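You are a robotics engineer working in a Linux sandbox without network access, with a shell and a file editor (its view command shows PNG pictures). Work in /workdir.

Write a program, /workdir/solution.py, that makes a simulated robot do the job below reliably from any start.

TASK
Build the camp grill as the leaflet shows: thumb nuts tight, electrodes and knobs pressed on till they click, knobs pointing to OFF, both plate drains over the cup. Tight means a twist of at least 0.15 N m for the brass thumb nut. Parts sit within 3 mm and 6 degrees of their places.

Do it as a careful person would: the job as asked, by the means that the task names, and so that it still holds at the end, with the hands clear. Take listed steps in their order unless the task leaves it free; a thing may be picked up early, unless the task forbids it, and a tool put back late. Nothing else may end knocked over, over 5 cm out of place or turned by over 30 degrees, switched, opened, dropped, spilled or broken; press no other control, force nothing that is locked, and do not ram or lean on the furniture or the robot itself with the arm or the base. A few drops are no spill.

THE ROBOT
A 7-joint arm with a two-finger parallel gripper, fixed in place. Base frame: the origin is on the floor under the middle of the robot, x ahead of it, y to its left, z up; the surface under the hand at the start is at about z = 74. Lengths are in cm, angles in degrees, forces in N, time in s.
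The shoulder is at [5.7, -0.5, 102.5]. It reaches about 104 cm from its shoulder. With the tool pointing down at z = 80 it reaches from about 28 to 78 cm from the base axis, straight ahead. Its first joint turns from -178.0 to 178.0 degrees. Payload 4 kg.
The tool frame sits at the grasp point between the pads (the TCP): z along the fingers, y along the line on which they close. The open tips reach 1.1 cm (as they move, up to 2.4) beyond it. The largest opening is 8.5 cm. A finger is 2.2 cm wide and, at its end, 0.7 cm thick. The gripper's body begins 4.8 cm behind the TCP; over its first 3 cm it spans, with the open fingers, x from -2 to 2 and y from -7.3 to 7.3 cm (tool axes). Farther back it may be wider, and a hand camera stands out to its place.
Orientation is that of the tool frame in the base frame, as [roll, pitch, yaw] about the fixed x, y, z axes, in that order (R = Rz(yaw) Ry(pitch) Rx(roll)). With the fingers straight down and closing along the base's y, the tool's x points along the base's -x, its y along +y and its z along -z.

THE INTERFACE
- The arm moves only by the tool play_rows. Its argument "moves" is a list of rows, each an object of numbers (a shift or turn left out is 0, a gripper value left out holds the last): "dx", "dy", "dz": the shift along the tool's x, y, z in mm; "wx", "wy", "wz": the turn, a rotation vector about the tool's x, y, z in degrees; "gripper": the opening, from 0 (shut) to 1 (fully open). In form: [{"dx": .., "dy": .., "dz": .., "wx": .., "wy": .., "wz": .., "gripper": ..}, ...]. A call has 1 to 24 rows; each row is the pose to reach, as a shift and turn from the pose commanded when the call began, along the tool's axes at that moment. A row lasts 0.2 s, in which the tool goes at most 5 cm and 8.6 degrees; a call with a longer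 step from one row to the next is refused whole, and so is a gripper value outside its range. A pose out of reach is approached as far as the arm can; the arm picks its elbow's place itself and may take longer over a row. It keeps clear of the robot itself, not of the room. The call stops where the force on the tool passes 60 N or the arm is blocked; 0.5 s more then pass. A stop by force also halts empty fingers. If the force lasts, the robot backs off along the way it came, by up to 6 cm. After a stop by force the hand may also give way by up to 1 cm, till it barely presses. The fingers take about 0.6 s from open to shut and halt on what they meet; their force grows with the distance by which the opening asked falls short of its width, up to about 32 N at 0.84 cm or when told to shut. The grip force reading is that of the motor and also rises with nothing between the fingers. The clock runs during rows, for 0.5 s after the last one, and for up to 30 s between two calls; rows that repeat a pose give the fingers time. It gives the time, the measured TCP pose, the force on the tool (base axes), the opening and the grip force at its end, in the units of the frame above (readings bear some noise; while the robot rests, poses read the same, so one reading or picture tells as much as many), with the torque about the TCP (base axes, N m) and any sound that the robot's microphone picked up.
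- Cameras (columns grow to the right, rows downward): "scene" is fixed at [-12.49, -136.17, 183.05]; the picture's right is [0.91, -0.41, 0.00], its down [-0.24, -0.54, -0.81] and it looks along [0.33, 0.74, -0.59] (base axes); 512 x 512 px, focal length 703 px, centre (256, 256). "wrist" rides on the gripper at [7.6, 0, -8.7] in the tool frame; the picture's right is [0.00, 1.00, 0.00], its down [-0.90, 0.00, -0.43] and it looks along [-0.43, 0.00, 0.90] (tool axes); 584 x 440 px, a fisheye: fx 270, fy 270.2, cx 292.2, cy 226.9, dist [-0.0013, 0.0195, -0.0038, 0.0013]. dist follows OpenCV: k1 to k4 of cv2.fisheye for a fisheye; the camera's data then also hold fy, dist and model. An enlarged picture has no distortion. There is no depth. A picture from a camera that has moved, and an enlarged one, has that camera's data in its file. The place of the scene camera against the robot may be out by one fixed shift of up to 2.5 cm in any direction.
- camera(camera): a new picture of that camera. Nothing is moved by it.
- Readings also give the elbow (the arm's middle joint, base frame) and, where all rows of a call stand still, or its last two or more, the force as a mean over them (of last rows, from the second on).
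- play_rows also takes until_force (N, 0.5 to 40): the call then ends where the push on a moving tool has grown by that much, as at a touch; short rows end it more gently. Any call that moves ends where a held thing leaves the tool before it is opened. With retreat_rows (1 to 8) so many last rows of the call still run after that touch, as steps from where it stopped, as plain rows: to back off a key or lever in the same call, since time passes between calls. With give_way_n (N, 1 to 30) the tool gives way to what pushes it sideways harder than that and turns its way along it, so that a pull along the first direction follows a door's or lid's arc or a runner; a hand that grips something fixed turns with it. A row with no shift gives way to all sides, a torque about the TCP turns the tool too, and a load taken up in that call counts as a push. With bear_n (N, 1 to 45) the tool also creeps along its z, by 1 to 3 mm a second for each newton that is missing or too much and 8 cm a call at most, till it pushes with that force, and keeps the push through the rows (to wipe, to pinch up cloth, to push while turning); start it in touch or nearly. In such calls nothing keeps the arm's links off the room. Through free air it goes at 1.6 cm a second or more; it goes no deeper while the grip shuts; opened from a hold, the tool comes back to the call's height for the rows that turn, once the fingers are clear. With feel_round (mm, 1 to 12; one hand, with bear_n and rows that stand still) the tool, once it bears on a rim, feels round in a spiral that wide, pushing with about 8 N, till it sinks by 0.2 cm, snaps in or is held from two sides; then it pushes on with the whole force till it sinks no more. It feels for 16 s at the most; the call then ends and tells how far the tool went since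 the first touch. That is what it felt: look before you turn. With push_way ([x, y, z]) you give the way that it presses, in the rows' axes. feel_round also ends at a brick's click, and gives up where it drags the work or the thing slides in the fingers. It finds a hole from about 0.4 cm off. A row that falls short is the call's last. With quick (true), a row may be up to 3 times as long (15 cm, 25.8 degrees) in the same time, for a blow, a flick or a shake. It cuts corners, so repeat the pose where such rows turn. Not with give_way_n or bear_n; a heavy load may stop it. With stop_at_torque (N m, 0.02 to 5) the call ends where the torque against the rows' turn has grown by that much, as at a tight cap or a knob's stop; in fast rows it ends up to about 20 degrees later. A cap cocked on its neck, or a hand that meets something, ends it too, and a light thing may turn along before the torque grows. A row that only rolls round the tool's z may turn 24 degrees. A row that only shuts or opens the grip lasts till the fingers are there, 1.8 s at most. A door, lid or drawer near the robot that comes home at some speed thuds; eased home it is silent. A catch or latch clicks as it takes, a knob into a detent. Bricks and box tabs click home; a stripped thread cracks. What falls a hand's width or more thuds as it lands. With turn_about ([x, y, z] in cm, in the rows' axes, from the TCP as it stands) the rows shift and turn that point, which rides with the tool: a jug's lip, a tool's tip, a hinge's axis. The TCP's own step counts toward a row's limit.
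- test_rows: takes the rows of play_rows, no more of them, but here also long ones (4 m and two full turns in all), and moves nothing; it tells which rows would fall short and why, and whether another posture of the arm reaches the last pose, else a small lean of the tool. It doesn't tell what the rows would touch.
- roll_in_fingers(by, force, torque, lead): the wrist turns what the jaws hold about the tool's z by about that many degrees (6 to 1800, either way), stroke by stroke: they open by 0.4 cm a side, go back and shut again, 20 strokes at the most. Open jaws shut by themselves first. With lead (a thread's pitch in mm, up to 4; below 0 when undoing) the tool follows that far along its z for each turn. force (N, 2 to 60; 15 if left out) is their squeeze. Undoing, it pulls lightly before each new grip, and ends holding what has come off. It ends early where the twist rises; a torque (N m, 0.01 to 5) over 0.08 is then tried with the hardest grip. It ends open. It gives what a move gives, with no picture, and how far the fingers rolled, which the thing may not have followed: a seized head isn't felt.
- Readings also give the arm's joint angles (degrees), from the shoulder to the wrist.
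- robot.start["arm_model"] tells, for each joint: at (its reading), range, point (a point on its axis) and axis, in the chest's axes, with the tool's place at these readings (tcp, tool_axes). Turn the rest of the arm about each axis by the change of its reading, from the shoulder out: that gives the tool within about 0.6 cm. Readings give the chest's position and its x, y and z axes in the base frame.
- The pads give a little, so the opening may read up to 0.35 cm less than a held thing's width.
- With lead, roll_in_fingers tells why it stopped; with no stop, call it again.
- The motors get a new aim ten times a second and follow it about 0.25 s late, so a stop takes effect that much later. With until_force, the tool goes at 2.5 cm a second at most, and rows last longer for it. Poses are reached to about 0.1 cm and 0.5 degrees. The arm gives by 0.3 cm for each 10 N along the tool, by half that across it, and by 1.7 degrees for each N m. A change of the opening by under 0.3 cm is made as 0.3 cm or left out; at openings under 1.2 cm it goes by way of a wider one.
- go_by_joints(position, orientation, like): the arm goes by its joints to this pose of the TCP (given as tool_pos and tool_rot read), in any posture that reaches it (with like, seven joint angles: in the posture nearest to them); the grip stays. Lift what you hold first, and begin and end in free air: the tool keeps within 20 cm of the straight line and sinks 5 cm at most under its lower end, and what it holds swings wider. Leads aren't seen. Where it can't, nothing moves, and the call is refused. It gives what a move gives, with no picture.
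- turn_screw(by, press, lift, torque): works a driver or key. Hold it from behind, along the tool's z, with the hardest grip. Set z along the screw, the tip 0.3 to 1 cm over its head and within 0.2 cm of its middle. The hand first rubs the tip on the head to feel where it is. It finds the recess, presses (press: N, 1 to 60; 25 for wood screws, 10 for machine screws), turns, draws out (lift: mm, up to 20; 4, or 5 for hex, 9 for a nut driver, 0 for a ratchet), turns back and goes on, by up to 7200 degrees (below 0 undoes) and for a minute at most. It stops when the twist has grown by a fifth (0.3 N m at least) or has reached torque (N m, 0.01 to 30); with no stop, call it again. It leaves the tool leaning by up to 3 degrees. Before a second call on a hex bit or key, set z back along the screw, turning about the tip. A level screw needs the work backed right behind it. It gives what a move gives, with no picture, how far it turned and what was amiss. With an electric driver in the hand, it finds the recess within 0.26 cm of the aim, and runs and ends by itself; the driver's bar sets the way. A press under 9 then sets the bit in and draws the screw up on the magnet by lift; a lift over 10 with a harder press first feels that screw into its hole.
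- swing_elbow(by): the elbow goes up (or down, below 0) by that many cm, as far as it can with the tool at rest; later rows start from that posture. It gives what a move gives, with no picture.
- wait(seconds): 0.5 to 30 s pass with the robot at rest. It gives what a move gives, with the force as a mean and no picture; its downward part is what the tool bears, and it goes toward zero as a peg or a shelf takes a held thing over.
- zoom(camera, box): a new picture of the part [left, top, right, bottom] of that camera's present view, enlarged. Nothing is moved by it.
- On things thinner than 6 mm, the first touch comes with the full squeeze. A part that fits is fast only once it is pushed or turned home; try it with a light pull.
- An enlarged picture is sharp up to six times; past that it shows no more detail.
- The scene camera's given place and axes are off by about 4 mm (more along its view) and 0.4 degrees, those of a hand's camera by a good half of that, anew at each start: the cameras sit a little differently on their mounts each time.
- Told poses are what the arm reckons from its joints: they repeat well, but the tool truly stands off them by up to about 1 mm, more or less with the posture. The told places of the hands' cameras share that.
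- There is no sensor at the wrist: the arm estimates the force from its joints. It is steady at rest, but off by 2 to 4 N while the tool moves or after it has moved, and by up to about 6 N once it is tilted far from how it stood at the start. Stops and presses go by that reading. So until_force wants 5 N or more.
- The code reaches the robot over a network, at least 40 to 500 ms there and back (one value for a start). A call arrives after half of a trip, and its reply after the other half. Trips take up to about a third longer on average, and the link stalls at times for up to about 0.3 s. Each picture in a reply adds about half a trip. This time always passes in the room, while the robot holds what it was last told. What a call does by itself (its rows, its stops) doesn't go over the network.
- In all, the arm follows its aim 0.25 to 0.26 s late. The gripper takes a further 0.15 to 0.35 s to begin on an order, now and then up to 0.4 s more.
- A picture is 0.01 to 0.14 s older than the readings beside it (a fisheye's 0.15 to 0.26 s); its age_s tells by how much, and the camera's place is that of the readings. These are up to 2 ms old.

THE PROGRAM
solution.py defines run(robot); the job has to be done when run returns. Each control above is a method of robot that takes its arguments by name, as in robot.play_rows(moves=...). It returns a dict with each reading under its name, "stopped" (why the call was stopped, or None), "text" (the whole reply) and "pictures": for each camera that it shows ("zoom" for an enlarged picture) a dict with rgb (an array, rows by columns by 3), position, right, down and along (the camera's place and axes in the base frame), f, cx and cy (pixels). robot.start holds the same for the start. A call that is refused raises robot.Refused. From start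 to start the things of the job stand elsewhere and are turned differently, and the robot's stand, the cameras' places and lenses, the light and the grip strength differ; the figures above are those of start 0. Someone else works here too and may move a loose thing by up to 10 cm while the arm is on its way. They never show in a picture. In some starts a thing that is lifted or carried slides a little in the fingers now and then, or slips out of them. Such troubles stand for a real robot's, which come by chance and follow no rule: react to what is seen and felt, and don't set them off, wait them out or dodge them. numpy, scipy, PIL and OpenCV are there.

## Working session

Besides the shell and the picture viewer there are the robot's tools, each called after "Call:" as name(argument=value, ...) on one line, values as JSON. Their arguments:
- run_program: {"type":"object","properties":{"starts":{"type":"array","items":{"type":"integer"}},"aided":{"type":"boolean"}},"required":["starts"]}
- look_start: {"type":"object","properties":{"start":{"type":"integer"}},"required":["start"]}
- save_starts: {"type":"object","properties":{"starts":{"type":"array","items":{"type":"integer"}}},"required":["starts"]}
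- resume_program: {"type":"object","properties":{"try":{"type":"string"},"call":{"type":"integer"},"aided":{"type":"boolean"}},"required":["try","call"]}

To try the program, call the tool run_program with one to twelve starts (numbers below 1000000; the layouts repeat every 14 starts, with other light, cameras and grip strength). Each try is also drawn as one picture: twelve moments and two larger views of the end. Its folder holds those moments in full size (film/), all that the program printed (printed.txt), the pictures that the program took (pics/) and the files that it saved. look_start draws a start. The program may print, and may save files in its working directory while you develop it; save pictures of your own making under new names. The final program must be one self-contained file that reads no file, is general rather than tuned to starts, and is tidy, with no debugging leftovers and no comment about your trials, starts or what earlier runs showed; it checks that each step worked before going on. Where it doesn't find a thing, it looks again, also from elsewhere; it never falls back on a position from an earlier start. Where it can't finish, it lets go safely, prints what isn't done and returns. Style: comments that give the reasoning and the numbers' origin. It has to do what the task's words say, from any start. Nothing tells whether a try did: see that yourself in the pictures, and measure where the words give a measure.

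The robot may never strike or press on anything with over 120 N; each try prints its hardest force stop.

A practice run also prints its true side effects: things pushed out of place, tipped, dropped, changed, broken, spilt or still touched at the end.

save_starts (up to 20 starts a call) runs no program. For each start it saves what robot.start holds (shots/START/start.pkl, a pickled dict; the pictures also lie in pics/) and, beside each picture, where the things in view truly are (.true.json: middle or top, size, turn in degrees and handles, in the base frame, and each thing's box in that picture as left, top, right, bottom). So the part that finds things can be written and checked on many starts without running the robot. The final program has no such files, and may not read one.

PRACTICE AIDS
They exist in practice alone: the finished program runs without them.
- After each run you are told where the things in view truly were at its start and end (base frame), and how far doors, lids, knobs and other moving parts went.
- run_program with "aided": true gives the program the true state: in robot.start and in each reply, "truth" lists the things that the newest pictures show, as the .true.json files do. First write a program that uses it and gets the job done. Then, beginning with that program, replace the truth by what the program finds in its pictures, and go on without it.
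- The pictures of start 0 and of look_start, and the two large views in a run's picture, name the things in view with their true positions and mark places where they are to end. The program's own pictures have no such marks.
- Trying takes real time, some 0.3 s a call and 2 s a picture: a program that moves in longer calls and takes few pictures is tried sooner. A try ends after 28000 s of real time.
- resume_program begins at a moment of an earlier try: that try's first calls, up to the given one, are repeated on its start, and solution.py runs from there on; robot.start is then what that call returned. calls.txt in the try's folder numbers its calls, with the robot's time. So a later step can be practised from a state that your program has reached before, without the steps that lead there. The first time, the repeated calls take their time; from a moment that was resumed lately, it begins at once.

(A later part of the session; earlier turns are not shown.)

```bash
cd /workdir && cat src/d_finder.py
```

```text
# ---------------------------------------------------------------- finding things by colour, in views laid flat

def ramp(x, low, high):
    return np.clip((x - low) / (high - low), 0, 1)


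def outline_of(picture, solids, T):
    """A mask of the pixels that these solids cover."""
    mask = np.zeros(picture.rgb.shape[:2], np.uint8)
    for solid in solids:
        ends = solid.corners[:, None], solid.corners[None]
        points = np.concatenate([(ends[0] + (ends[1] - ends[0]) * t).reshape(-1, 3) for t in (0.25, 0.5, 1)]) \
            if len(solid.corners) <= 12 else solid.corners
        cv2.fillConvexPoly(mask, cv2.convexHull(picture.pixel(apply(T, points)).clip(-3000, 3000).astype(np.int32)), 1)
    return mask


def covered_by(picture, shape, T, margin):
    """A mask of the pixels within a margin of a shape, which may reach behind the camera; every third ray is tested."""
    rows, columns = np.indices(picture.rgb.shape[:2])[:, 1::3, 1::3]
    far = picture.eye + 200 * picture.ray(np.c_[columns.ravel(), rows.ravel()])
    mask = shape.hides(apply(inv(T), far), apply(inv(T), picture.eye)).reshape(rows.shape).astype(np.uint8)
    return cv2.dilate(cv2.resize(mask, picture.rgb.shape[1::-1]), np.ones((2 * margin + 1,) * 2)) > 0


def log_colours(picture):
    r, g, b = np.log(picture.rgb.astype(np.float32) + 3).transpose(2, 0, 1)
    return g, r - g, b - g


def wood_colour(pictures):
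    """The table's colour: that of the lighter half of all warm pixels, as the floor is of a darker wood."""
    g, red, blue = np.concatenate([np.reshape(log_colours(p), (3, -1))[:, ::7] for p in pictures], axis=1)
    warm = (red - blue > 0.45) & (blue < -0.25)
    warm &= g >= np.median(g[warm])
    return np.median([g[warm], red[warm], blue[warm]], axis=1)


def colours_of(picture, shown, wood):
    """Each pixel's share in a few colour classes, judged against the table's wood so that light and cast drop out.

    In logarithms against that wood, anything grey has 0.4 more blue and 0.2 less red than green,
    the box's paint 0.45 less red, brass 0.2 to 0.6 less blue, and the black plates 1.1 less of all.
    """
    g, red, blue = (a - float(b) for a, b in zip(log_colours(picture), wood))
    weight = (shown & (abs(red) < 0.08) & (abs(blue) < 0.1)) * np.exp(5 * g).clip(0, 1.5)
    near = [cv2.blur(cv2.blur(x, (81, 81)), (81, 81)) for x in (weight * g, weight)]
    light = g - near[0] / (near[1] + 0.02)
    detail = g - cv2.blur(g, (11, 11))
    neutral, brass, dim = ramp(blue, 0.13, 0.28), ramp(-blue, 0.07, 0.22) * ramp(-red, -0.3, -0.2), ramp(-light, 0.4, 0.75)
    green = ramp(-red, 0.28, 0.38) * ramp(-blue, -0.5, -0.4)
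    return {'wood': (1 - neutral) * (1 - brass) * (1 - dim) * ramp(-red, -0.16, -0.08), 'brass': brass, 'green': green,
            'neutral': neutral * (1 - green), 'grey': neutral * (1 - green) * (1 - dim), 'dark': dim * ramp(blue, 0.05, 0.2) * (1 - green),
            'white': neutral * ramp(light, -0.1, 0.12), 'red': ramp(red, 0.12, 0.35),
            'hole': ramp(-detail, 0.15, 0.5), 'shade': cv2.dilate(ramp(-cv2.blur(detail, (2, 2)), 0.04, 0.15), np.ones((3, 3))) * (1 - neutral),
            'shine': ramp(detail, 0.05, 0.3) * ramp(blue, 0.05, 0.2), 'brightness': g}


def coloured(pictures, wood):
    for picture in pictures:
        picture.colours = colours_of(picture, True, wood)
    return pictures


def patch(x0, x1, y0, y1, count=4):
    return np.array([(x, y) for x in np.linspace(x0, x1, count) for y in np.linspace(y0, y1, count)])


def frame(x, y0, y1):
    return np.array([p for p in patch(-x, x, y0, y1, 7) if abs(p[0]) == x or p[1] in (y0, y1)])


def ring(r, y=0.0):
    return circle(0, y, 0, r, 12)[:, :2]


def flanks(x, y0, y1):
    return np.array([(s * x, y) for s in (-1, 1) for y in np.linspace(y0, y1, 8)])


def rails(half, *ys):
    return np.array([(x, y) for x in np.linspace(-half, half, 12) for y in ys])


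# How each thing looks from above: the height at which to lay the views flat, the step of the search (cm, degrees),
# and regions of its own frame with the colour that they show (~ for "anything but"). The first one holds the origin.
LOOKS = {
    'box': (5.0, 1.0, 6, [('neutral', patch(-13, 13, -4, 10)), ('green', patch(-14, -4, -11.5, -7)), ('green', patch(4, 14, -11.5, -7))]),
    'leaflet': (0.3, 0.5, 3, [('grey', rails(20, 0.5)), ('grey', patch(-19, 19, 1, 9, 7)), ('~neutral', rails(20, -0.9))]),
    'plate': (2.0, 0.75, 6, [('dark', patch(-6.9, 6.9, -7.6, 8.8, 7)), ('~dark', frame(8.9, -9.6, 10.8))]),
    'tent': (1.4, 0.5, 10, [('neutral', patch(-2, 2, -4.3, 4.3)), ('dark', patch(-2, 2, -4.3, 4.3)), ('~neutral', frame(3.2, -5.7, 5.7))]),
    'knob': (2.7, 0.25, 10, [('neutral', patch(-1, 1, -1, 0.1)), ('red', patch(-0.1, 0.1, 0.55, 0.9, 2)), ('dark', patch(-0.2, 0.2, -1.3, 0, 3)),
                             ('grey', flanks(1.15, -0.5, 0.5))]),
    'burner': (1.7, 0.25, 4, [('neutral', patch(-0.3, 0.3, -5.5, 6.6, 9)), ('~neutral', flanks(1.8, -6, 6.5)), ('~neutral', patch(0, 0, 8, 8.5, 2))]),
    'cup': (3.5, 0.25, 10, [('neutral', patch(-2.4, 2.4, -1.5, 1.5)), ('~neutral', frame(3.6, -2.7, 2.7)), ('shine', frame(2.66, -1.76, 1.76))]),
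    'full rack': (8.55, 0.25, 2, [('shine', rails(4.3, 0)), ('shine', rails(4.3, RACK_PITCH)), ('shine', rails(7.2, -RACK_PITCH)),
                               ('~shine', rails(4.3, -4.4, -2.6, -0.9, 0.9, 2.6, 4.4)), ('~shine', flanks(7, 0, 0))]),
    'back guard': (8.55, 0.25, 2, [('shine', rails(7.2, 0)), ('~shine', rails(7.2, -0.9, 0.9))]),
    'side guard': (8.55, 0.25, 3, [('shine', rails(4.3, 0)), ('~shine', rails(4.3, -0.9, 0.9)), ('~shine', flanks(7, -0.1, 0.1))]),
    'block': (1.8, 0.25, 5, [('wood', patch(-1.2, 1.2, -1.2, 1.2)), ('hole', ring(0.12) + (BLOCK_HOLE_X, 0)), ('hole', ring(0.12) - (BLOCK_HOLE_X, 0)),
                             ('wood', frame(3.5, -1.3, 1.3))]),
    'cradle': (0.8, 0.5, 6, [('wood', patch(-4.4, 4.4, -5.4, 5.4, 6)), ('~shade', patch(-3, 3, -1.2, 1.2)), ('shade', frame(5.1, -6.1, 6.1)),
                             ('shade', rails(4.2, -3.5, -2.5)), ('shade', rails(4.2, 2.5, 3.5))]),
    'nut': (1.7, 0.25, 360, [('brass', ring(0.7)), ('~brass', ring(2.2)), ('~neutral', ring(0.8))]),
    'electrode': (0.9, 0.25, 15, [('white', patch(-0.3, 0.3, 0.25, 1.5)), ('~neutral', flanks(1.3, -1, 2)), ('neutral', patch(0, 0, -0.8, -0.2, 3)),
                                  ('~white', ring(2.6, 0.5))]),
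}
CELL = 0.25


class Overview:
    """Wrist pictures of a stretch of the table, from which things are picked out one by one."""

    def __init__(self, pictures, low, high, level, wood):
        self.pictures, self.low, self.level = pictures, np.array(low[:2], float), level
        self.size = np.ceil(np.subtract(high[:2], low[:2])).astype(int)
        self.shown = []
        for picture in pictures:
            rows, columns = np.indices(picture.rgb.shape[:2])
            # A fisheye picture is black beyond about 64 degrees from its axis.
            shown = np.hypot(columns - picture.centre[0], rows - picture.centre[1]) < (9 if picture.dist is None else 1.08) * picture.focal[0]
            for shape, T, _ in picture.blockers:
                shown &= ~covered_by(picture, shape, T, 3)
            self.shown.append(shown)
            picture.colours = colours_of(picture, shown, wood)
        self.area = np.ones(self.size * round(1 / CELL), bool)

    def remove(self, thing):
        """Blanks a thing that is accounted for, so that no other is found in its place."""
        for picture, shown in zip(self.pictures, self.shown):
            picture.blockers.append((thing.shape, thing.pose, 0))
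            covered = cv2.findNonZero(outline_of(picture, thing.shape.solids, thing.pose))
            if covered is not None:
                shown &= cv2.dilate(cv2.fillConvexPoly(np.zeros(shown.shape, np.uint8), cv2.convexHull(covered), 1), np.ones((5, 5))) == 0

    def flat(self, names, height):
        """Maps (x by y) of these colours at a height over the table; near and steep views count most."""
        x, y = np.meshgrid(*(a + 0.5 + np.arange(n) for a, n in zip(self.low, self.size)), indexing='ij')
        points = np.stack([x, y, np.full(x.shape, self.level + height)], -1)
        maps, total = {name: 0 for name in names}, 1e-4
        for picture, shown in zip(self.pictures, self.shown):
            pixels, weight = (cv2.resize(a.astype(np.float32), self.area.shape[::-1]) for a in
                              (picture.pixel(points), (40 / np.linalg.norm(points - picture.eye, axis=-1)) ** 8))
            weight = weight * picture.inside(pixels, 2) * (sample(shown.astype(np.uint8), pixels) > 0)
            total = total + weight
            maps = {name: maps[name] + weight * sample(picture.colours[name], pixels) for name in names}
        return {name: (maps[name] / total * self.area).astype(np.float32) for name in names}

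    def even_wood(self, share, step):
        maps = self.flat(['wood', 'brightness'], 0)
        steps = cv2.morphologyEx(cv2.blur(maps['brightness'], (3, 3)), cv2.MORPH_GRADIENT, np.ones((5, 5)))
        return ((maps['wood'] > share) & (steps < step)).astype(np.uint8)

    def table(self, middle):
        """The corners of the rectangle round the stretches of wood about a point; any that make it deeper than 80 cm are floor."""
        _, labels, stats, _ = cv2.connectedComponentsWithStats(cv2.morphologyEx(self.even_wood(0.6, 0.15), cv2.MORPH_OPEN, np.ones((9, 9))))
        large = 1 + np.flatnonzero(stats[1:, cv2.CC_STAT_AREA] > 300 / CELL ** 2)
        points = np.zeros((0, 2), np.float32)
        for more in sorted((np.float32(self.low + CELL * (np.argwhere(labels == i) + 0.5)) for i in large),
                           key=lambda more: np.linalg.norm(more - middle[:2], axis=1).min()):
            if not len(points) or (np.sort(cv2.minAreaRect(np.r_[points, more])[1]) < (80, 140)).all():
                points = np.r_[points, more]
        return cv2.boxPoints(cv2.minAreaRect(points)).astype(float)

    def keep_to(self, corners):
        """Looks no more beyond the table's corners, nor beyond the arm's reach."""
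        cells = np.rint((corners - self.low) / CELL)[:, ::-1].astype(np.int32)
        points = self.low + CELL * np.indices(self.area.shape).transpose(1, 2, 0)
        self.area = (cv2.fillConvexPoly(np.zeros(self.area.shape, np.uint8), cells, 1) > 0) & (np.linalg.norm(points, axis=-1) < 106)

    def bare_places(self):
        """Points 2 cm apart that are surely on the table, and for each whether it is plain wood for 3 cm round."""
        plain = cv2.erode(self.even_wood(0.7, 0.11), np.ones((25, 25)))
        inside = cv2.fillConvexPoly(0 * plain, cv2.convexHull(cv2.findNonZero(plain)), 1)[::8, ::8] > 0
        return lifted(self.low + 8 * CELL * np.argwhere(inside), self.level), plain[::8, ::8][inside] > 0

    def candidates(self, look, most):
        """The best places for a look, as (score, pose on the table)."""
        height, step, turn, regions = LOOKS[look]
        maps = self.flat({name.lstrip('~') for name, _ in regions}, height)
        stride = round(step / CELL)
        seeds = cv2.blur(maps[regions[0][0]], (5, 5))[::stride, ::stride]
        if look == 'block':
            seeds = seeds * cv2.dilate(maps['hole'], np.ones((19, 19)))
        places = np.argwhere(seeds > 0.25 * seeds.max() + 0.01) * stride
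        if not len(places):
            return []
        yaws = np.arange(0, 360, turn)
        scores = np.ones((len(places), len(yaws)), np.float32)
        for name, points in regions:
            offsets = np.array([points @ rot(EZ, yaw)[:2, :2].T for yaw in yaws]) / CELL
            live = np.nonzero(scores > 0.3 * scores.max())
            mean = np.concatenate([sample(maps[name.lstrip('~')], (places[i, None] + offsets[j])[..., ::-1]).mean(1) for i, j in
                                   zip(*(np.array_split(k, 1 + len(k) // 30000) for k in live))])
            kept = scores[live] * (1 - mean if name[0] == '~' else mean)
            scores[:] = 0
            scores[live] = kept
            if not kept.any():
                return []
        best, found = scores.max(1), []
        while len(found) < most and best.max() > 0:
            i = best.argmax()
            found.append((float(best[i]), flat_pose(*(self.low + CELL * (places[i] + 0.5)), self.level, yaws[scores[i].argmax()])))
            apart = (places - places[i]) * CELL @ found[-1][1][:2, :2]
            best[(np.abs(apart) < np.abs(regions[0][1]).max(0) + 1.8).all(1)] = 0
        return found


# ---------------------------------------------------------------- from a likely place to a thing with a pose

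class Thing:
    def __init__(self, kind, T):
        self.kind, self.shape, self.pose = kind, SHAPES[kind], T
        self.placed = False
        self.fallen = False  # it may lie any way
        self.mishaps = 0
        self.parts = [self]

    @property
    def middle(self):
        return apply(self.pose, self.shape.middle)

    @property
    def corners(self):
        return apply(self.pose, self.shape.corners)

    def freedom(self, shift, turn):
        """How it may be off while it rests: burners also slope and roll a little; guards lean 3 degrees, and slide in their slots."""
        own = {'burner': [(0, 0, 0.06, 0, 0, 0), (0, 0, 0, 2, 0, 0), (0, 0, 0, 0, 4, 0)],
               'guard': [(0, -0.21, 0, 3, 0, 0), (0.6, 0, 0, 0, 0, 0)]}.get(self.kind.split()[-1], np.zeros((0, 6)))
        return np.r_[on_table(shift, turn), in_axes(self.pose, own)]


def in_axes(T, twists):
    return (np.reshape(twists, (-1, 2, 3)) @ T[:3, :3].T).reshape(-1, 6)


LYING = pose(rot(EX, -90), (0, 0, 0.65))  # an electrode on its side, pin along y
HALF_TURNS = [flat_pose(0, 0, 0, yaw) for yaw in (0, 180)]
IN_RACK = [('rack', np.eye(4))] + [(kind, flat_pose(0, i * RACK_PITCH, RACK_FLOOR))
                                   for i, kind in ((-1, 'back guard'), (0, 'side guard'), (1, 'side guard'))]

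# What a look may turn out to be: kinds with their poses in the look's frame.
READINGS = {
    'plate': [(kind, flat_pose(0, 0.6, 0, yaw) @ flat_pose(0, -0.6, 0)) for kind in ('flat plate', 'ribbed plate') for yaw in (0, 90, 180, 270)],
    'full rack': [('full rack', turn) for turn in HALF_TURNS],
    'back guard': [('back guard', flat_pose(0, 0, RACK_FLOOR))],
    'side guard': [('side guard', flat_pose(0, 0, RACK_FLOOR))],
    'burner': [('burner', flat_pose(0, 0.3, 0) @ turn @ rest) for turn in HALF_TURNS for rest in (flat_pose(0, 0, 0.9), pose(rot(EX, 4), (0, 0, 1.5)))],
    'nut': [('nut', flat_pose(0, 0, 0, yaw)) for yaw in (0, 30)],
    'electrode': [('electrode', flat_pose(0, 0.9, 0) @ turn @ flat_pose(0, -0.9, 0) @ LYING) for turn in HALF_TURNS],
}
# How far a look's place and turn may be off (cm, degrees): long things slide along their look.
VAGUE = {'box': (0.8, 3), 'leaflet': (1.5, 2), 'plate': (0.6, 3), 'burner': (0.7, 2), 'full rack': (0.7, 2), 'nut': (0.3, 12),
         'knob': (0.3, 12), 'electrode': (0.3, 10)}
OUTLINE = {'plate': lambda p: (np.abs(p[:, 2] - 1.3) > 0.25) | (np.abs(p[:, 0]) > 6.2) | (p[:, 1] < -7)}  # all but the faint ribs


def lifted(points, z):
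    return np.c_[points, np.full(len(points), z)]


# Small spots that tell a thing's front from its back, and the plates apart: drain lip, brass ring, pointer, shank.
SIGNS = {
    'flat plate': [('dark', lifted(patch(5.3, 6.7, -9.2, -8.7), 1.12))],
    'ribbed plate': [('dark', lifted(patch(-6.7, -5.3, -9.2, -8.7), 1.12))],
    'burner': [('~neutral', lifted(patch(-0.2, 0.2, -6.8, -6.45), 0.92)), ('neutral', lifted(flanks(0.7, 4.4, 6.4), 0.22))],
    'knob': [('red', lifted(patch(-0.08, 0.08, 0.55, 0.95), 2.77))],
    'electrode': [('neutral', lifted(patch(-0.1, 0.1, -0.34, -0.34), -0.6)), ('neutral', lifted(patch(-0.1, 0.1, -0.34, -0.34), -0.9)),
                  ('~neutral', lifted(flanks(0.35, -0.1, -0.1), 2.5))],
}


def signs_shown(thing, pictures, signs=SIGNS):
    """A factor from 0.2 to 1 for each of the thing's signs; a sign that no picture shows counts half."""
    factor = 1.0
    for name, spots in signs.get(thing.kind, ()):
        seen, points = [0.5], apply(thing.pose, spots)
        for picture in pictures:
            pixels = picture.pixel(points)
            free = picture.inside(pixels) & ~picture.blocked(points) & ~thing.shape.hides(spots, apply(inv(thing.pose), picture.eye))
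            seen += list(sample(picture.colours[name.lstrip('~')], pixels[None])[0][free])
        factor *= 0.2 + 0.8 * (1 - np.mean(seen) if name[0] == '~' else np.mean(seen))
    if 'plate' in thing.kind:
        # The ribs are faint: from afar a fifth of their edges show, against a thirtieth by chance on the flat plate.
        ribs = ramp(support([Edges(SHAPES['ribbed plate'], thing.pose, p, 0, 900, lambda q: ~OUTLINE['plate'](q)) for p in pictures[:3]]), 0.04, 0.13)
        factor *= 0.3 + 0.7 * (ribs if thing.kind == 'ribbed plate' else 1 - ribs)
    return factor


def best_views(pictures, thing, most):
    middle = thing.middle[None]
    views = [p for p in pictures if p.inside(p.pixel(middle), 8)[0] and not p.blocked(middle)[0]]
    return sorted(views, key=lambda p: np.linalg.norm(p.eye - middle))[:most]


def recognise(overview, look, count):
    """The best `count` things with this look, by their colours and by how their edges fit, each with its score."""
    found = []
    for colour, T in overview.candidates(look, count + 2):
        if len(found) >= count and colour < 0.5 * found[count - 1][2]:
            break
        tried = []
        for kind, rest in READINGS.get(look, [(look, np.eye(4))]):
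            thing = Thing(kind, T @ rest)
            views = best_views(overview.pictures, thing, 4)
            thing.pose, shown = fit(thing.shape, thing.pose, views[:3], thing.freedom(*VAGUE.get(look, (0.4, 5))), keep=OUTLINE.get(look))
            tried.append((shown * signs_shown(thing, views), shown, thing))
        with_signs, shown, thing = max(tried, key=lambda x: x[0])
        # From afar, an electrode's thin shank hardly shows: it may choose between the readings, but not speak against both.
        found.append(((shown if look == 'electrode' else with_signs) * np.sqrt(colour), thing, colour))
    chosen = []
    for score, thing, _ in sorted(found, key=lambda x: -x[0]):
        if all(np.linalg.norm((thing.middle - other.middle)[:2]) > 1.5 for _, other in chosen):
            chosen.append((score, thing))
    return chosen[:count]
```

```bash
cd /workdir && cat src/g_search.py
```

```text
# ---------------------------------------------------------------- finding a fallen part, however it lies

def sphere(count):
    """Evenly spread directions, a golden angle apart."""
    z, turn = 1 - (2 * np.arange(count) + 1) / count, 2.39996 * np.arange(count)
    return np.c_[np.sqrt(1 - z * z) * np.cos(turn), np.sqrt(1 - z * z) * np.sin(turn), z]


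def lattice(step, *halves):
    return step * np.array(list(itertools.product(*(np.arange(-round(half / step), round(half / step) + 1) for half in halves))))


ASPECTS, SLANTS, SAMPLES = sphere(300), 12, 48
CHANCE = 0.25  # the share of a wrong outline that happens to lie on edges
# Only its ports tell a burner's top from its underside.
PORT_SPOTS = np.array([apply(T, 0.02 * EZ) for T in PORTS])
CLOSE_SIGNS = {**SIGNS, 'burner': [('hole', PORT_SPOTS), ('~hole', PORT_SPOTS * (1, 1, -1))], 'electrode': []}


@functools.lru_cache(16)
def aspects(kind):
    """For each of the ASPECTS: some points on the edges that show from there, their tangents, and the edges' whole length."""
    shape, samples, lengths = SHAPES[kind], [], []
    for direction in ASPECTS:
        eye = shape.middle + direction * (14 + shape.radius)
        index = shape.facing(eye)
        index = index[~shape.hides(shape.points[index], eye)]
        length = np.cumsum(shape.weights[index] * np.linalg.norm(np.cross(shape.tangents[index], direction), axis=1))
        samples.append(index[np.searchsorted(length, (np.arange(SAMPLES) + 0.5) / SAMPLES * length[-1])])
        lengths.append(length[-1] * shape.spacing)
    return (shape.points - shape.middle).astype(np.float32)[samples], shape.tangents.astype(np.float32)[samples], np.float32(lengths)


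class Traces:
    """The edges of an enlarged picture that no known thing explains, with the distance to the nearest one of each slant."""

    def __init__(self, picture, world, kind):
        self.picture, self.kind = picture, kind
        gx, gy = picture.slopes
        rows, columns = np.indices(gx.shape[:2])
        # Grain and shadows are put down: an edge counts in full only next to the part's own colour.
        own = cv2.dilate(cv2.blur(picture.colours['brass' if kind == 'nut' else 'neutral'], (3, 3)), np.ones((7, 7)))
        weight = 20 * np.maximum(own, 0.4 * (kind != 'nut'))[..., None]
        self.found = cv2.Canny((gx * weight).astype(np.int16), (gy * weight).astype(np.int16), 20 * 1.6, 20 * 3.2, L2gradient=True) > 0
        self.found &= world.on_table(picture.on_level(np.stack([columns, rows], -1), world.level), 4)
        for shape, T, _ in picture.blockers[:1] + [(thing.shape, thing.pose, 0) for thing in world.all('leaflet')]:
            self.found &= ~covered_by(picture, shape, T, 5)
        self.slant = SLANTS * (0.5 + np.arctan2(2 * (gx * gy).sum(2), (gx * gx - gy * gy).sum(2)) / (2 * np.pi))
        for thing in world.things:
            picture.blockers[1:] = [(other.shape, other.pose, -0.02) for other in world.things if other is not thing]
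            self.found &= ~self.along(Edges(thing.shape, thing.pose, picture, 0, 9999), thing.shape.spacing, 0.2)
        picture.blockers[1:] = [(other.shape, other.pose, 0.03) for other in world.things]
        self.distance = np.array([cv2.distanceTransform((~self.found | (np.abs(wrap(self.slant - k, SLANTS)) > 1.3)).astype(np.uint8),
                                                        cv2.DIST_L2, 3) for k in range(SLANTS)])
        self.distance[:, [0, -1]] = self.distance[:, :, [0, -1]] = 999

    def along(self, edges, spacing, width, chosen=True):
        """A mask of the pixels that lie on a band along one of the chosen model edges and share its slant."""
        bands, tangents = np.zeros((SLANTS, *self.slant.shape), np.uint8), edges.across[:, ::-1] * (-1, 1)
        ends = np.rint(edges.pixels[:, None] + 0.6 * spacing * edges.scale * np.stack([tangents, -tangents], 1)).astype(np.int32)
        slants = SLANTS * np.arctan2(tangents[:, 1], tangents[:, 0]) / np.pi
        for k, band in enumerate(bands):
            cv2.polylines(band, ends[chosen & (np.abs(wrap(slants - k, SLANTS)) < 2)], False, 1, int(2.5 + width * edges.scale))
        return np.take_along_axis(bands, np.rint(self.slant).astype(int)[None] % SLANTS, 0)[0] > 0

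    def scale(self, points):
        return self.picture.focal[0] / apply(inv(self.picture.pose), points)[..., 2].clip(3)

    def amount(self, points, radius):
        """The length of the edges within a radius of each point."""
        total, scales = cv2.integral(self.found.astype(np.uint8)), self.scale(points)
        (x0, y0), (x1, y1) = ((self.picture.pixel(points) + s * scales[:, None] * radius).clip(0, self.found.shape[::-1]).astype(int).T
                              for s in (-1, 1))
        return (total[y1, x1] - total[y0, x1] - total[y1, x0] + total[y0, x0]) / scales

    def outlines(self, turns, middles):
        """For many poses at once: the slants, rows and columns of points on the part's edges, and the length of those."""
        (points, tangents, lengths), picture = aspects(self.kind), self.picture
        axes = picture.pose[:3, :3]
        aspect = (((picture.eye - middles)[..., None, :] @ turns)[:, 0] @ ASPECTS.T).argmax(1)
        to_camera = np.float32(turns.transpose(0, 2, 1) @ axes)
        q, t = points[aspect] @ to_camera + np.float32((middles - picture.eye) @ axes)[..., None, :], tangents[aspect] @ to_camera
        u, v = (q[..., i] / q[..., 2].clip(1) for i in (0, 1))
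        slants = np.rint(SLANTS / np.pi * np.arctan2(t[..., 1] - v * t[..., 2], t[..., 0] - u * t[..., 2])).astype(int) % SLANTS
        return slants, picture.centre[1] + picture.focal[1] * v, picture.centre[0] + picture.focal[0] * u, lengths[aspect]

    def match(self, turns, middles, blur):
        slants, *places, lengths = self.outlines(turns, middles)
        rows, columns = ((place + 0.5).clip(0, size - 1).astype(int) for place, size in zip(places, self.found.shape))
        return (np.maximum(0, 1 - self.distance[slants, rows, columns] / (1.5 + blur * self.scale(middles[:, None]))).mean(1) - CHANCE) * lengths

    def match_round(self, turns, anchor, shifts, step):
        """The same for each turn at each of some shifts from an anchor; these are small enough to only slide the outline about."""
        cell = step * self.scale(anchor)
        moves = np.rint((self.picture.pixel(anchor + shifts) - self.picture.pixel(anchor)) / cell).astype(int).clip(-15, 15)
        half = np.abs(moves).max()
        rows, columns = (np.arange(0, size - 0.5, cell).round().astype(int) for size in self.found.shape)
        maps = (5.4 * (1 - self.distance[:, rows][:, :, columns] / (1.5 + 1.3 * cell))).clip(0).astype(np.uint8)  # 48 fives fit a byte
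        windows = np.lib.stride_tricks.sliding_window_view(np.pad(maps, [(0, 0)] + [(2 * half + 1,) * 2] * 2), (2 * half + 1,) * 2, (1, 2))
        slants, *places, lengths = self.outlines(turns, anchor)
        rows, columns = ((place / cell + half + 1.5).clip(0, size - 1).astype(int) for place, size in zip(places, windows.shape[1:]))
        total = windows[slants, rows, columns].sum(1, dtype=np.uint8)[:, moves[:, 1] + half, moves[:, 0] + half]
        return (total / np.float32(5 * SAMPLES) - CHANCE) * lengths[:, None]

    def evidence(self, T):
        """The edges that the part explains in this pose, less a share of those that it lacks, against the usual length of its edges."""
        shape = SHAPES[self.kind]
        edges = Edges(shape, T, self.picture, 0, 9999)
        explained = (self.found & self.along(edges, shape.spacing, 0.06, edges.support() > 0.35)).sum() / edges.scale
        return (explained - 0.3 * shape.spacing * edges.weights @ (1 - edges.support())) / aspects(self.kind)[2].mean()


def anchors(traces, relief, radius, spacing, middle, span):
    """The points of a lattice, on or just over the relief, round which the pictures show most unexplained edges."""
    points = np.array([(*(middle[:2] + xy), relief.level + z) for xy in lattice(spacing, span, span)
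                       for z in np.arange(0.3 + 0.35 * spacing, 12, 0.7 * spacing)])
    disc = np.concatenate([circle(0, 0, 0, share * (radius + 0.35 * spacing), 12) for share in (0, 0.5, 1)])
    points = points[[relief.above(point + disc, 1.6) < min(radius, 6) + 0.35 * spacing for point in points]]
    amount = np.mean([np.sqrt(np.minimum(trace.amount(points, radius + 0.3 * spacing) / radius, 12)) for trace in traces], axis=0)
    best = np.argsort(-amount)[:60]
    return points[best[amount[best] > 1]]


def distinct(scores, turns, middles, radius, apart, most, share):
    """The best few of many poses that differ from each other; no one place gets more than a share of them."""
    spots = middles[:, None] + turns.transpose(0, 2, 1)[:, 1:] * radius * [[0.4], [0.7]]
    free, chosen = np.ones(len(scores), bool), []
    while free.any() and len(chosen) < most:
        chosen.append(np.flatnonzero(free)[scores[free].argmax()])
        free &= np.linalg.norm(spots - spots[chosen[-1]], axis=2).max(1) > apart
        same_place = np.linalg.norm(middles - middles[chosen[-1]], axis=1) < 3
        if same_place[chosen].sum() >= share * most:
            free &= ~same_place
    return turns[chosen], middles[chosen]


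def search(kind, pictures, world, middle, span, expected=None):
    """Things of a kind within `span` of a point, as (evidence, thing), the best first; an expected pose wins a close call.

    Turns 15 degrees apart are tried on a lattice about as coarse; the best are jiggled uphill with ever less blur, and then fitted.
    """
    shape, rng = SHAPES[kind], np.random.default_rng(0)
    traces = [Traces(picture, world, kind) for picture in coloured(pictures, world.wood)]
    step = min(0.14 * shape.radius, 1.0)
    spacing = min(11 * step, 7)
    shifts = lattice(step, spacing / 2, spacing / 2, 0.35 * spacing)
    turns = np.array([align(EZ, up) @ rot(EZ, spin) for up in sphere(170) for spin in np.arange(0, 360 / TWINS.get(kind, 1), 15)])
    alike = np.reshape([thing.middle for thing in world.things if thing.kind.split()[-1] == kind.split()[-1]], (-1, 1, 3))

    def possible(points):
        """Which middles are over the table, and not those of a part that is listed already."""
        return (np.linalg.norm(points - alike, axis=-1) > 1.3).all(0) & (apply(inv(world.edge), points)[..., 1] > -0.2)

    tried, relief, share = [], world.relief(), 1 if span < 10 else 0.35
    for anchor in anchors(traces, relief, shape.radius, spacing, middle, span):
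        scores = sum(trace.match_round(turns, anchor, shifts, step) for trace in traces)
        best = np.argsort(-scores.max(1))[:150]
        tried.append((scores[best].max(1), turns[best], anchor + shifts[scores[best].argmax(1)]))
    if not tried:
        return []
    scores, turns, middles = (np.concatenate(x) for x in zip(*tried))
    for size, count in ((1, 300), (0.6, 150), (0.35, 60), (0.2, 30), (0.1, 15)):
        turns, middles = distinct(np.where(possible(middles), scores, -99), turns, middles, shape.radius, 1.5 * step, count, share)
        for _ in range(4):
            jiggle = size * rng.normal(size=(len(turns), 20, 6)) * np.linspace(0, 1, 20)[:, None]
            turns = Rotation.from_rotvec(9 * jiggle[..., 3:].reshape(-1, 3), degrees=True).as_matrix() @ np.repeat(turns, 20, 0)
            middles = (middles[:, None] + 0.6 * step * jiggle[..., :3]).reshape(-1, 3)
            scores = sum(trace.match(turns, middles, 1.3 * step * size) for trace in traces)
            best = scores.reshape(-1, 20).argmax(1) + np.arange(0, len(turns), 20)
            scores, turns, middles = scores[best], turns[best], middles[best]

    def weighed(R, place):
        thing = Thing(kind, fit(shape, pose(R, place - R @ shape.middle), pictures, np.diag([0.3 * step] * 3 + [3] * 3))[0])
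        signs = signs_shown(thing, pictures, CLOSE_SIGNS) / 0.6 ** len(CLOSE_SIGNS.get(kind, ()))  # hidden signs count as 1
        afloat = ramp(relief.above(apply(thing.pose, thing_cloud(kind)), 0.8), 1.5, 3)  # a stand that is not on the maps is lower
        sunk = ramp(world.level - thing.corners[:, 2].min(), 0.7, 1.5)  # depth is told to about 0.5 cm
        return np.mean([trace.evidence(thing.pose) for trace in traces]) * np.sqrt(signs) * (1 - afloat) * (1 - sunk), thing

    found = [weighed(*guess) for guess in zip(*distinct(scores, turns, middles, shape.radius, 2 * step, 8, share))]
    # Most parts look much the same after a half turn about one of their axes.
    best = max(found, key=lambda x: x[0])[1]
    found += [weighed(best.pose[:3, :3] @ rot(axis, 180), best.middle) for axis in np.eye(3)]
    if expected is not None:
        evidence, thing = weighed(expected[:3, :3], apply(expected, shape.middle))
        found.append((1.15 * evidence, thing))
    return sorted((x for x in found if possible(x[1].middle).all()), key=lambda x: -x[0])
```

```bash
cd /workdir && sed -n 1,350p src/i_job.py
```

```text
# ---------------------------------------------------------------- getting about, and looking

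def calibrate(shape, T, pictures):
    """Finds the wrist camera's error on its mount, along with the pose of a shape seen with the hand turned several ways."""
    freedom = np.diag([0.3, 0.3, 0.3, 0, 0, 1])[[0, 1, 2, 5]]
    spread = np.r_[np.ones(4), [0.15] * 3, [0.2] * 3]  # the mount is off by some 2.5 mm and 0.25 degrees in all
    mount, so_far = np.eye(4), np.zeros(10)
    for width in (6, 4, 2.5, 1.6, 1.3, 1.3):
        pivot = apply(T, shape.middle)
        found = [Edges(shape, T, picture, 0.5, 1500) for picture in pictures]
        jacobians = [np.c_[e.motion(pivot) @ freedom.T, -e.motion(e.picture.eye) @ in_axes(e.picture.pose, np.eye(6)).T] for e in found]
        step = settle(found, jacobians, spread, 0 * spread, so_far, (width, width, 0.8 * width, 0.8 * width))
        so_far += step
        T, mount = moved(T, step[:4] @ freedom, pivot), mount @ moved(np.eye(4), step[4:], np.zeros(3))
        for picture in pictures:
            picture.mount = mount
    return T, mount


def around(points, margin):
    """The corners of an upright box round these points."""
    points = np.reshape(points, (-1, 3))
    return np.array(list(itertools.product(*zip(points.min(0) - margin, points.max(0) + margin))))


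TABLE = 74.0  # the table's height as told, used until it is measured
WHOLE_TABLE = (-40, -100), (120, 110)
# What a part may be mistaken for from afar: itself with its ends swapped, or a burner on the table for one in its cradle.
DOUBLES = {'electrode': [turned(np.eye(4), rot(EY, 180), 0.9 * EZ)], 'knob': [flat_pose(0, 0, 0, 180)],
           'burner': [pose(rot(EX, 4 * s), 0.58 * s * EZ) for s in (-1, 1)],
           **{kind: [flat_pose(0, 1.23, 0, 180)] for kind in ('flat plate', 'ribbed plate')}}


class Scout:
    """Moves the hand about the table, with or without a load, and keeps the picture of the world up to date."""

    def __init__(self, robot):
        self.arm = Arm(robot)
        self.model = self.arm.model
        self.mishaps = Trouble, robot.Refused, ValueError  # the last comes from fits to pictures that show too little
        self.world = None
        self.held = self.in_hand = None  # the part in the fingers, and its pose in the tool's frame

    def load(self):
        return np.zeros((0, 3)) if self.held is None else apply(self.in_hand, thing_cloud(self.held.kind))

    def hover(self, T, opening, least=HOVER):
        """The pose over T at which the hand and its load are 1.5 cm clear of all that is below."""
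        points = np.r_[WRIST_CLOUD, finger_cloud(round(opening, 1)), self.load()]
        return shifted(T, EZ * max(least, min(14, 1.6 - self.world.relief(self.held).above(apply(T, points), 1.6))))

    def in_reach(self, T):
        """T itself, or else the nearest pose at its height that the arm can take."""
        outward = towards(heading(T[:3, 3] - self.model.column))
        poses = [shifted(T, by * outward) for by in sorted(range(-12, 7), key=abs)]
        return next((other for other in poses if self.model.ease(other) > 0), T)

    def travel(self, T, opening=None):
        path = route(self.model, self.world.relief(self.held), self.arm.pose, self.in_reach(T), max(self.arm.width, opening or 0), self.load())
        self.arm.follow(path, 1.0 if self.held is None else 0.5, opening)
        self.arm.raise_elbow()

    def rise(self, least):
        """Straight up till the hand is clear, as far as the arm reaches."""
        poses = [between(self.arm.pose, self.hover(self.arm.pose, self.arm.width, least), t) for t in np.linspace(1, 0, 15)]
        self.arm.go(next((T for T in poses if self.model.ease(T) > -5), poses[-1]), 0.4, strict=False)

    def swing(self, polar):
        """A move by the joints, high over all that stands on the table; a wide one is split, as it has to stay near a straight line."""
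        here = self.model.polar(self.arm.pose)
        for v in np.linspace(here, polar, int(abs(polar[0] - here[0]) / 70) + 2)[1:]:
            for further in (0, 7, 14):  # with the elbow further ahead there is more room round the robot's own stand
                try:
                    self.arm.reset(self.model.from_polar(v + (0, further, 0, 0, 0, 0)))
                    break
                except self.arm.robot.Refused:
                    log('refused', v, further, sys.exc_info()[1])
                    continue

    def stand_by(self):
        """To a high pose with the elbow well ahead; with the elbow over the shoulder, rows of poses can wind the first joint to its stop."""
        self.swing([self.model.polar(self.arm.pose)[0], 48, TABLE + 30, 0, 0, 0])

    def locate(self, thing, T, pictures, freedom, pivot=None):
        """Fits a thing to fresh pictures, minding that the hand and the things near it hide some of it."""
        if self.held:
            self.held.pose = self.arm.pose @ self.in_hand
        others = [(other.shape, other.pose, 0.03) for other in self.world.things
                  if other not in thing.parts and np.linalg.norm((other.middle - T[:3, 3])[:2]) < 15 + other.shape.radius]
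        for picture in pictures:
            picture.blockers[1:] = others
        return fit(thing.shape, T, pictures, freedom, pivot)

    def locate_widening(self, thing, T, pictures, freedoms, pivot=None, good=0.45):
        """Tries the wider of two freedoms only where the narrow one fits poorly; in a good fit half or more of the edges show."""
        narrow = self.locate(thing, T, pictures, freedoms[0], pivot)
        wide = self.locate(thing, T, pictures, freedoms[1], pivot) if narrow[1] < good else narrow
        return wide if wide[1] > narrow[1] + 0.05 else narrow

    def pictures_of(self, thing):
        """A close picture from where the hand is. A guard is edge on from there, so a second one is taken from its side."""
        pictures = [self.arm.look(around(thing.corners, 1.5 if 'plate' in thing.kind else 0.8))]
        if 'guard' in thing.kind:
            side = thing.pose[:3, 1] * np.sign(thing.pose[:2, 1] @ (self.model.column - thing.middle)[:2])
            self.travel(self.hover(shifted(self.arm.pose, 7 * side * [1, 1, 0]), self.arm.width, 0))
            pictures.append(self.arm.look(around(thing.corners, 0.8)))
        return pictures

    def sweep(self, middle):
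        """Eight pictures in a fan round this bearing, by turns of the near and of the far half of the table."""
        pictures = []
        for i, bearing in enumerate(np.linspace(-63, 63, 8) * (1 if self.model.polar(self.arm.pose)[0] < middle else -1)):
            self.swing([middle + bearing, *((38, TABLE + 33, 0, 0), (52, TABLE + 33, 0, -25))[i % 2], 0])
            pictures.append(self.arm.look())
        return pictures

    def survey(self):
        """Finds the box, calibrates the camera on it, and lists the kit."""
        arm, start = self.arm, self.arm.robot.start
        pictures = [Picture(data) for data in start['pictures'].values()]
        first = Overview(pictures, *WHOLE_TABLE, TABLE, wood_colour(pictures[:1])).candidates('box', 1)
        here = self.model.polar(arm.pose)
        middle = heading(first[0][1][:3, 3] - self.model.column) if first else here[0]
        self.swing([here[0], 42, TABLE + 36, 0, 0, 70 * np.sign(start['joint angles'][6])])
        pictures = []
        for bearing in (middle, middle + 27, middle - 27):
            pictures += self.sweep(bearing)
            wood = wood_colour(pictures)
            score, box = (recognise(Overview(pictures, *WHOLE_TABLE, TABLE, wood), 'box', 1) or [(0, None)])[0]
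            if score > LIKELY['box']:
                break
        else:
            raise Trouble('the fire box is not to be seen')
        box.pose = fit(box.shape, box.pose, best_views(pictures, box, 4), np.diag([0.4, 0.4, 0.8, 0, 0, 1])[[0, 1, 2, 5]])[0]
        self.calibrate(box)
        for picture in pictures:
            picture.mount = arm.mount
        overview = Overview(pictures, *WHOLE_TABLE, box.pose[2, 3], wood)
        self.world = World(box, wood, overview)
        self.world.take_stock(overview)
        self.stand_by()

    def calibrate(self, box):
        arm, middle, pictures = self.arm, apply(box.pose, (0, 0, 5)), []
        bearing = heading(middle - self.model.column)
        for turn, lean in ((-120, 0), (0, -25), (120, 0), (0, 0)):
            R = rot(EZ, bearing) @ rot(EY, lean) @ hand_down(turn)
            eye = middle - (36 if lean else 33) * R @ rot(EY, -12) @ EZ  # 12 degrees off the tool's axis is the middle of the free view
            self.swing(self.model.polar(pose(R, eye - R @ arm.camera[:3, 3])))
            pictures.append(arm.look(box.corners))
        box.pose = fit(box.shape, box.pose, pictures, on_table(0.3, 1))[0]
        box.pose, arm.mount = calibrate(box.shape, box.pose, pictures)
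        # The pads stand about 1 mm off the told pose, and it is they that have to meet the parts.
        arm.grip(3.0)
        pads = pads_shape(arm.width)
        picture = arm.look(apply(arm.pose, pads.corners))
        picture.blockers = []
        T, shown = fit(pads, arm.pose, [picture], np.diag([0.2, 0.2, 0.2, 0, 0, 0])[:3], keep=lambda p: (p[:, 0] > 0.6) | (abs(p[:, 1]) < 1.75))
        if shown > 0.3:
            # Along the fingers, though, it is the camera that is in doubt, as it has seen the box only from above.
            deep = (inv(arm.told) @ T)[2, 3]
            arm.mount, box.pose = shifted(arm.mount, -deep * arm.camera[2, :3]), shifted(box.pose, deep * EZ)
            arm.aim = T @ flat_pose(0, 0, -deep)
            arm.offset = inv(arm.told) @ arm.aim
        log('mount', arm.mount[:3, 3], rotvec(arm.mount), 'pads', arm.offset[:3, 3], shown, 'box', box.pose[:3, 3], heading(box.pose[:3, 0]))

    def views(self, point, span):
        """Three pictures of all within `span` of a point: from over it and from either side, and the closer the smaller the span."""
        bearing, reach = self.model.polar(pose(hand_down(0), point))[:2]
        radius, pictures = np.clip(reach - 7, 28, 62), []
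        for side in (-1, 0, 1):
            T = self.model.from_polar([bearing + side * np.degrees((4 + 0.4 * span) / (radius + 7)), radius, point[2] + 5 + 0.9 * span, 0,
                                       -np.clip(1.2 * (reach - radius), 0, 40), 0])
            self.travel(self.hover(T, FULL_OPENING, 0), FULL_OPENING)
            pictures.append(self.arm.look(np.concatenate([circle(*point[:2], point[2] + z, span) for z in (-1, 2)])))
        return pictures

    def examine(self, thing, span=1.5):
        """Finds how a part lies that may lie any way, from three close pictures; if it is not there, it is struck off."""
        world = self.world
        pictures = self.views(thing.middle, thing.shape.radius + span)
        world.lose(thing)
        evidence, seen = (search(thing.kind, pictures, world, thing.middle, span, thing.pose) or [(0, thing)])[0]
        log('examine', thing.kind, evidence, seen.middle, seen.middle - thing.middle, 'tilt', angle(seen.pose[:3, 2], EZ))
        # A part scores 0.3 or more, even half hidden, and clutter about 0.1; where a look or a grab came to nothing, more is asked.
        if evidence < 0.2 + 0.06 * world.doubt(seen):
            world.misses.append(thing.middle)
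            raise Trouble(f'the {thing.kind} is not where it was')
        thing.pose = steadied(seen)
        world.things.append(thing)

    def look_round(self, kind, point):
        """The likeliest few places of a part within about 15 cm of a point."""
        point, likely = np.r_[point[:2], self.world.level + 1], []
        for evidence, thing in search(kind, self.views(point, 17), self.world, point, 15):
            log('wide', kind, point[:2], evidence, thing.middle)
            if evidence > 0.09 + 0.15 * self.world.doubt(thing) and all(np.linalg.norm(thing.middle - other.middle) > 2 for other in likely):
                likely.append(thing)
        return likely[:3]

    def look_over(self, kind, aside):
        """Takes stock of the whole table again, from other places than before; returns what is new of a kind."""
        world, known = self.world, self.world.all(kind)
        self.travel(self.model.from_polar([self.model.polar(self.arm.pose)[0], 46, TABLE + 33, 0, 0, 0]), FULL_OPENING)
        pictures = self.sweep(heading(world.box.middle - self.model.column) + aside)
        self.stand_by()
        world.take_stock(Overview(pictures, *WHOLE_TABLE, world.level, world.wood))
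        new = [thing for thing in world.all(kind) if thing not in known]
        world.things = [thing for thing in world.things if thing not in new]
        return new

    def muster(self, kind):
        """Hunts while a part of this kind is missing: patch by patch, ever further from where it was lost, and twice over the whole table."""
        world = self.world
        patches = [world.lost.get(kind, world.box.middle)]
        distances = np.linalg.norm((world.bare - patches[0])[:, :2], axis=1)
        for i in np.argsort(distances) if world.lacks(kind) else ():
            if np.linalg.norm((patches - world.bare[i])[:, :2], axis=1).min() > min(24, 10 + distances[i] / 4):
                patches.append(world.bare[i])
        looks = [(self.look_round, patch) for patch in patches]
        first = int(kind in world.lost)
        for look, where in looks[:first] + [(self.look_over, 9)] + looks[first:8] + [(self.look_over, -9)] + looks[8:]:
            for thing in (self.attempt(look, kind, where) or []) if world.lacks(kind) else ():
                if world.lacks(kind):
                    thing.fallen, thing.mishaps = True, world.doubt(thing)
                    world.things.append(thing)
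                    self.attempt(self.examine, thing)
        if world.lacks(kind):
            raise Trouble(f'a {kind} is not to be found')

    def attempt(self, look, *arguments):
        """Takes a look that may come to nothing."""
        try:
            return look(*arguments)
        except self.mishaps:
            log('no luck', sys.exc_info()[1])
            return None

    def find_box(self):
        box = self.world.box
        pictures = self.views(box.middle, 22)
        for score, seen in recognise(Overview(pictures, box.middle - 32, box.middle + 32, self.world.level, self.world.wood), 'box', 1):
            log('box again', score, (seen.pose - box.pose)[:3, 3])
            if score > LIKELY['box']:
                self.world.shift(box, fit(self.world.assembly(box).shape, seen.pose, pictures, on_table(0.4, 2))[0])

    def inspect(self, thing):
        """Looks closely at a thing where it is thought to rest, and corrects its pose."""
        world, pictures = self.world, self.pictures_of(thing)
        freedom, starts = thing.freedom(0.35, 10 if thing.shape.radius < 3 else 2), [thing.pose]
        if thing.middle[2] < world.level + 1.8:
            doubles = [thing.pose @ T for T in DOUBLES.get(thing.kind, ())]
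            starts += [T for T in doubles if 0.5 < apply(T, thing.shape.middle)[2] - world.level < 1.8]
        elif thing.kind in PEGS:
            freedom = np.r_[freedom, [(0, 0, 0.2, 0, 0, 0)]]
        fits = [self.locate(thing, T, pictures, freedom) for T in starts]
        # A plate's outline is nearly the same both ways round, so its drain lip has to decide.
        signs = [signs_shown(Thing(thing.kind, T), coloured(pictures, world.wood)) if 'plate' in thing.kind else 1 for T, _ in fits]
        T, shown = fits[np.argmax(np.multiply(signs, [shown for _, shown in fits]))]
        log('fits', [shown for _, shown in fits], signs)
        log('inspect', thing.kind, (T - thing.pose)[:3, 3], rotvec(T @ inv(thing.pose)), shown)
        # A thing that has been found again in the same place is there, however faint its edges.
        if shown < (0.22 if world.doubt(thing) else 0.35):
            world.misses.append(thing.middle)
            raise Trouble(f'the {thing.kind} is not where it was')
        thing.pose = T
        # A full cradle hardly shows from afar; but a burner that lies high tells where it is, but for which of two notches.
        if thing.kind == 'burner' and 1.2 < thing.middle[2] - world.level < 1.8:
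            world.things = [other for other in world.things if other.kind != 'cradle']
            cradle = Thing('cradle', flat_pose(*T[:2, 3], world.level, heading(T[:3, 0])))
            fits = [self.locate(cradle, cradle.pose @ flat_pose(x, -1.66, 0), pictures, on_table(0.15, 0.5)) for x in (-2.5, 2.5)]
            log('cradle', [(T[:2, 3], shown) for T, shown in fits])
            cradle.pose = max(fits, key=lambda x: x[1])[0]
            world.things.append(cradle)

    def sight(self, base, local, picture):
        """Measures the box or the block round a place on it, with the arm as it stands now; returns where that place is."""
        place = base.pose @ local
        spreads = (0.15, 0.15, 0.05, 0, 0, 0.15 if base.kind == 'box' else 1.5), (0.7, 0.7, 0.05, 0, 0, 2.5)
        narrow, wide = (np.diag(x)[[0, 1, 2, 5]] for x in spreads)
        # With so many parallel edges, even a wrong fit may reach 0.55.
        T, shown = self.locate_widening(self.world.assembly(base), base.pose, [picture], [narrow, wide], place[:3, 3], 0.65)
        log('sight', (T @ local - place)[:3, 3], rotvec(inv(base.pose) @ T)[2], shown)
        if shown < 0.22:
            self.world.misses.append(base.middle)
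            raise Trouble(f'the {base.kind} is not where it was')
        if not near(T @ local, place, 0.3, 1):  # more than the arm's own errors: it has been pushed
            self.world.shift(base, T)
        # The parts have some play in the box, so the last word is with its own edges.
        return self.locate(base, T, [picture], 0.5 * narrow, place[:3, 3])[0] @ local


# ---------------------------------------------------------------- the job

# For each part: how far over its place it first meets the box, and the most by which it may stand proud once it is in.
# Nuts rest on their thread, and electrodes and knobs on their catch; each limit lies half way to the lowest wrong landing.
# A guard that has entered its clips may be askew in the fingers, and rights itself once it is let go.
SEATING = {'burner': (1.6, 0.35), 'nut': (1.2, 0.95), 'electrode': (1.3, 0.6), 'tent': (0.6, 0.3), 'knob': (1.4, 0.85), 'cup': (2.1, 0.6),
           'flat plate': (0.8, 0.4), 'ribbed plate': (0.8, 0.4), 'back guard': (2.0, 1.6), 'side guard': (2.0, 1.6)}
# The fits have about 1 mm of play a side, so aims 1.2 mm apart cannot all miss.
NUDGES = [(0, 0)] * 2 + [tuple(r * towards(a)[:2]) for r, turns in ((0.12, (90, 270, 0, 180)), (0.22, range(45, 405, 45))) for a in turns]
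PEGS = ('nut', 'electrode', 'knob')
PITCH = 0.08  # of the studs' M5 thread
TRIES = 10
# How far a part may be turned in the fingers about the tool's axes (degrees): the pads fix two of the turns of most.
TWIST = {'burner': (1, 3, 0.7), 'nut': (1, 3, 6), 'flat plate': (4, 2, 0.5), 'ribbed plate': (4, 2, 0.5),
         'back guard': (0.4, 0.7, 0.4), 'side guard': (0.4, 0.7, 0.4)}


class Job(Scout):
    def __init__(self, robot):
        super().__init__(robot)
        self.move = None  # the move under way
        self.target = None  # the part that it is for
        self.rack_home = None  # where the guards' rack stood, if it had to be moved
        self.sag = 0.0

    # ---- taking

    def close_on(self, thing, grasp, aside=np.zeros(3)):
        """Comes down round a thing, or else to one side of it and then in, and grips it."""
        arm, T = self.arm, thing.pose @ grasp.pose
        self.travel(self.hover(shifted(T, aside), FULL_OPENING, HOVER - aside[2]), grasp.gap)
        # A heavy plate needs the whole height of its wall in the grip: there the pads go on till they touch.
        deeper, way = 0.5 * ('plate' in thing.kind), unit(-aside) if aside.any() else -EZ
        short = arm.touch(shifted(T, aside)) if aside.any() else 0
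        if short < 0.3:
            short = arm.touch(shifted(T, deeper * way)) - deeper
        log('down', short, (arm.pose - T)[:3, 3])
        if short > 0.3:
            raise Trouble(f'the fingers met something on their way to the {thing.kind}')
        missed_by = (inv(arm.pose) @ T)[:3, 3] * (1, 0, 1)
        arm.grip(0)
        log('width', arm.width, arm.reply['gripper_force'])
        if abs(arm.width - grasp.width) > min(0.2 + 0.1 * grasp.width, 0.45, 0.7 * grasp.width if arm.width < grasp.width else 1):
            self.world.misses += [thing.middle] * (arm.width < 0.1)
            raise Trouble(f'the fingers missed the {thing.kind}')
        arm.holding, self.held, self.in_hand, self.sag = arm.width, thing, shifted(inv(grasp.pose), missed_by), 0.0

    def take(self, thing, goal):
        """Picks a thing up for the first move toward its goal."""
        seen_from = None
        for _ in range(3):
            moves = plan(self.world, self.model, thing, goal)[1]
            if not moves:
                raise Trouble(f'the hand cannot get at the {thing.kind}')
            self.move, thing.pose = moves[0], moves[0].start
            T = thing.pose @ self.move.grasp.pose
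```

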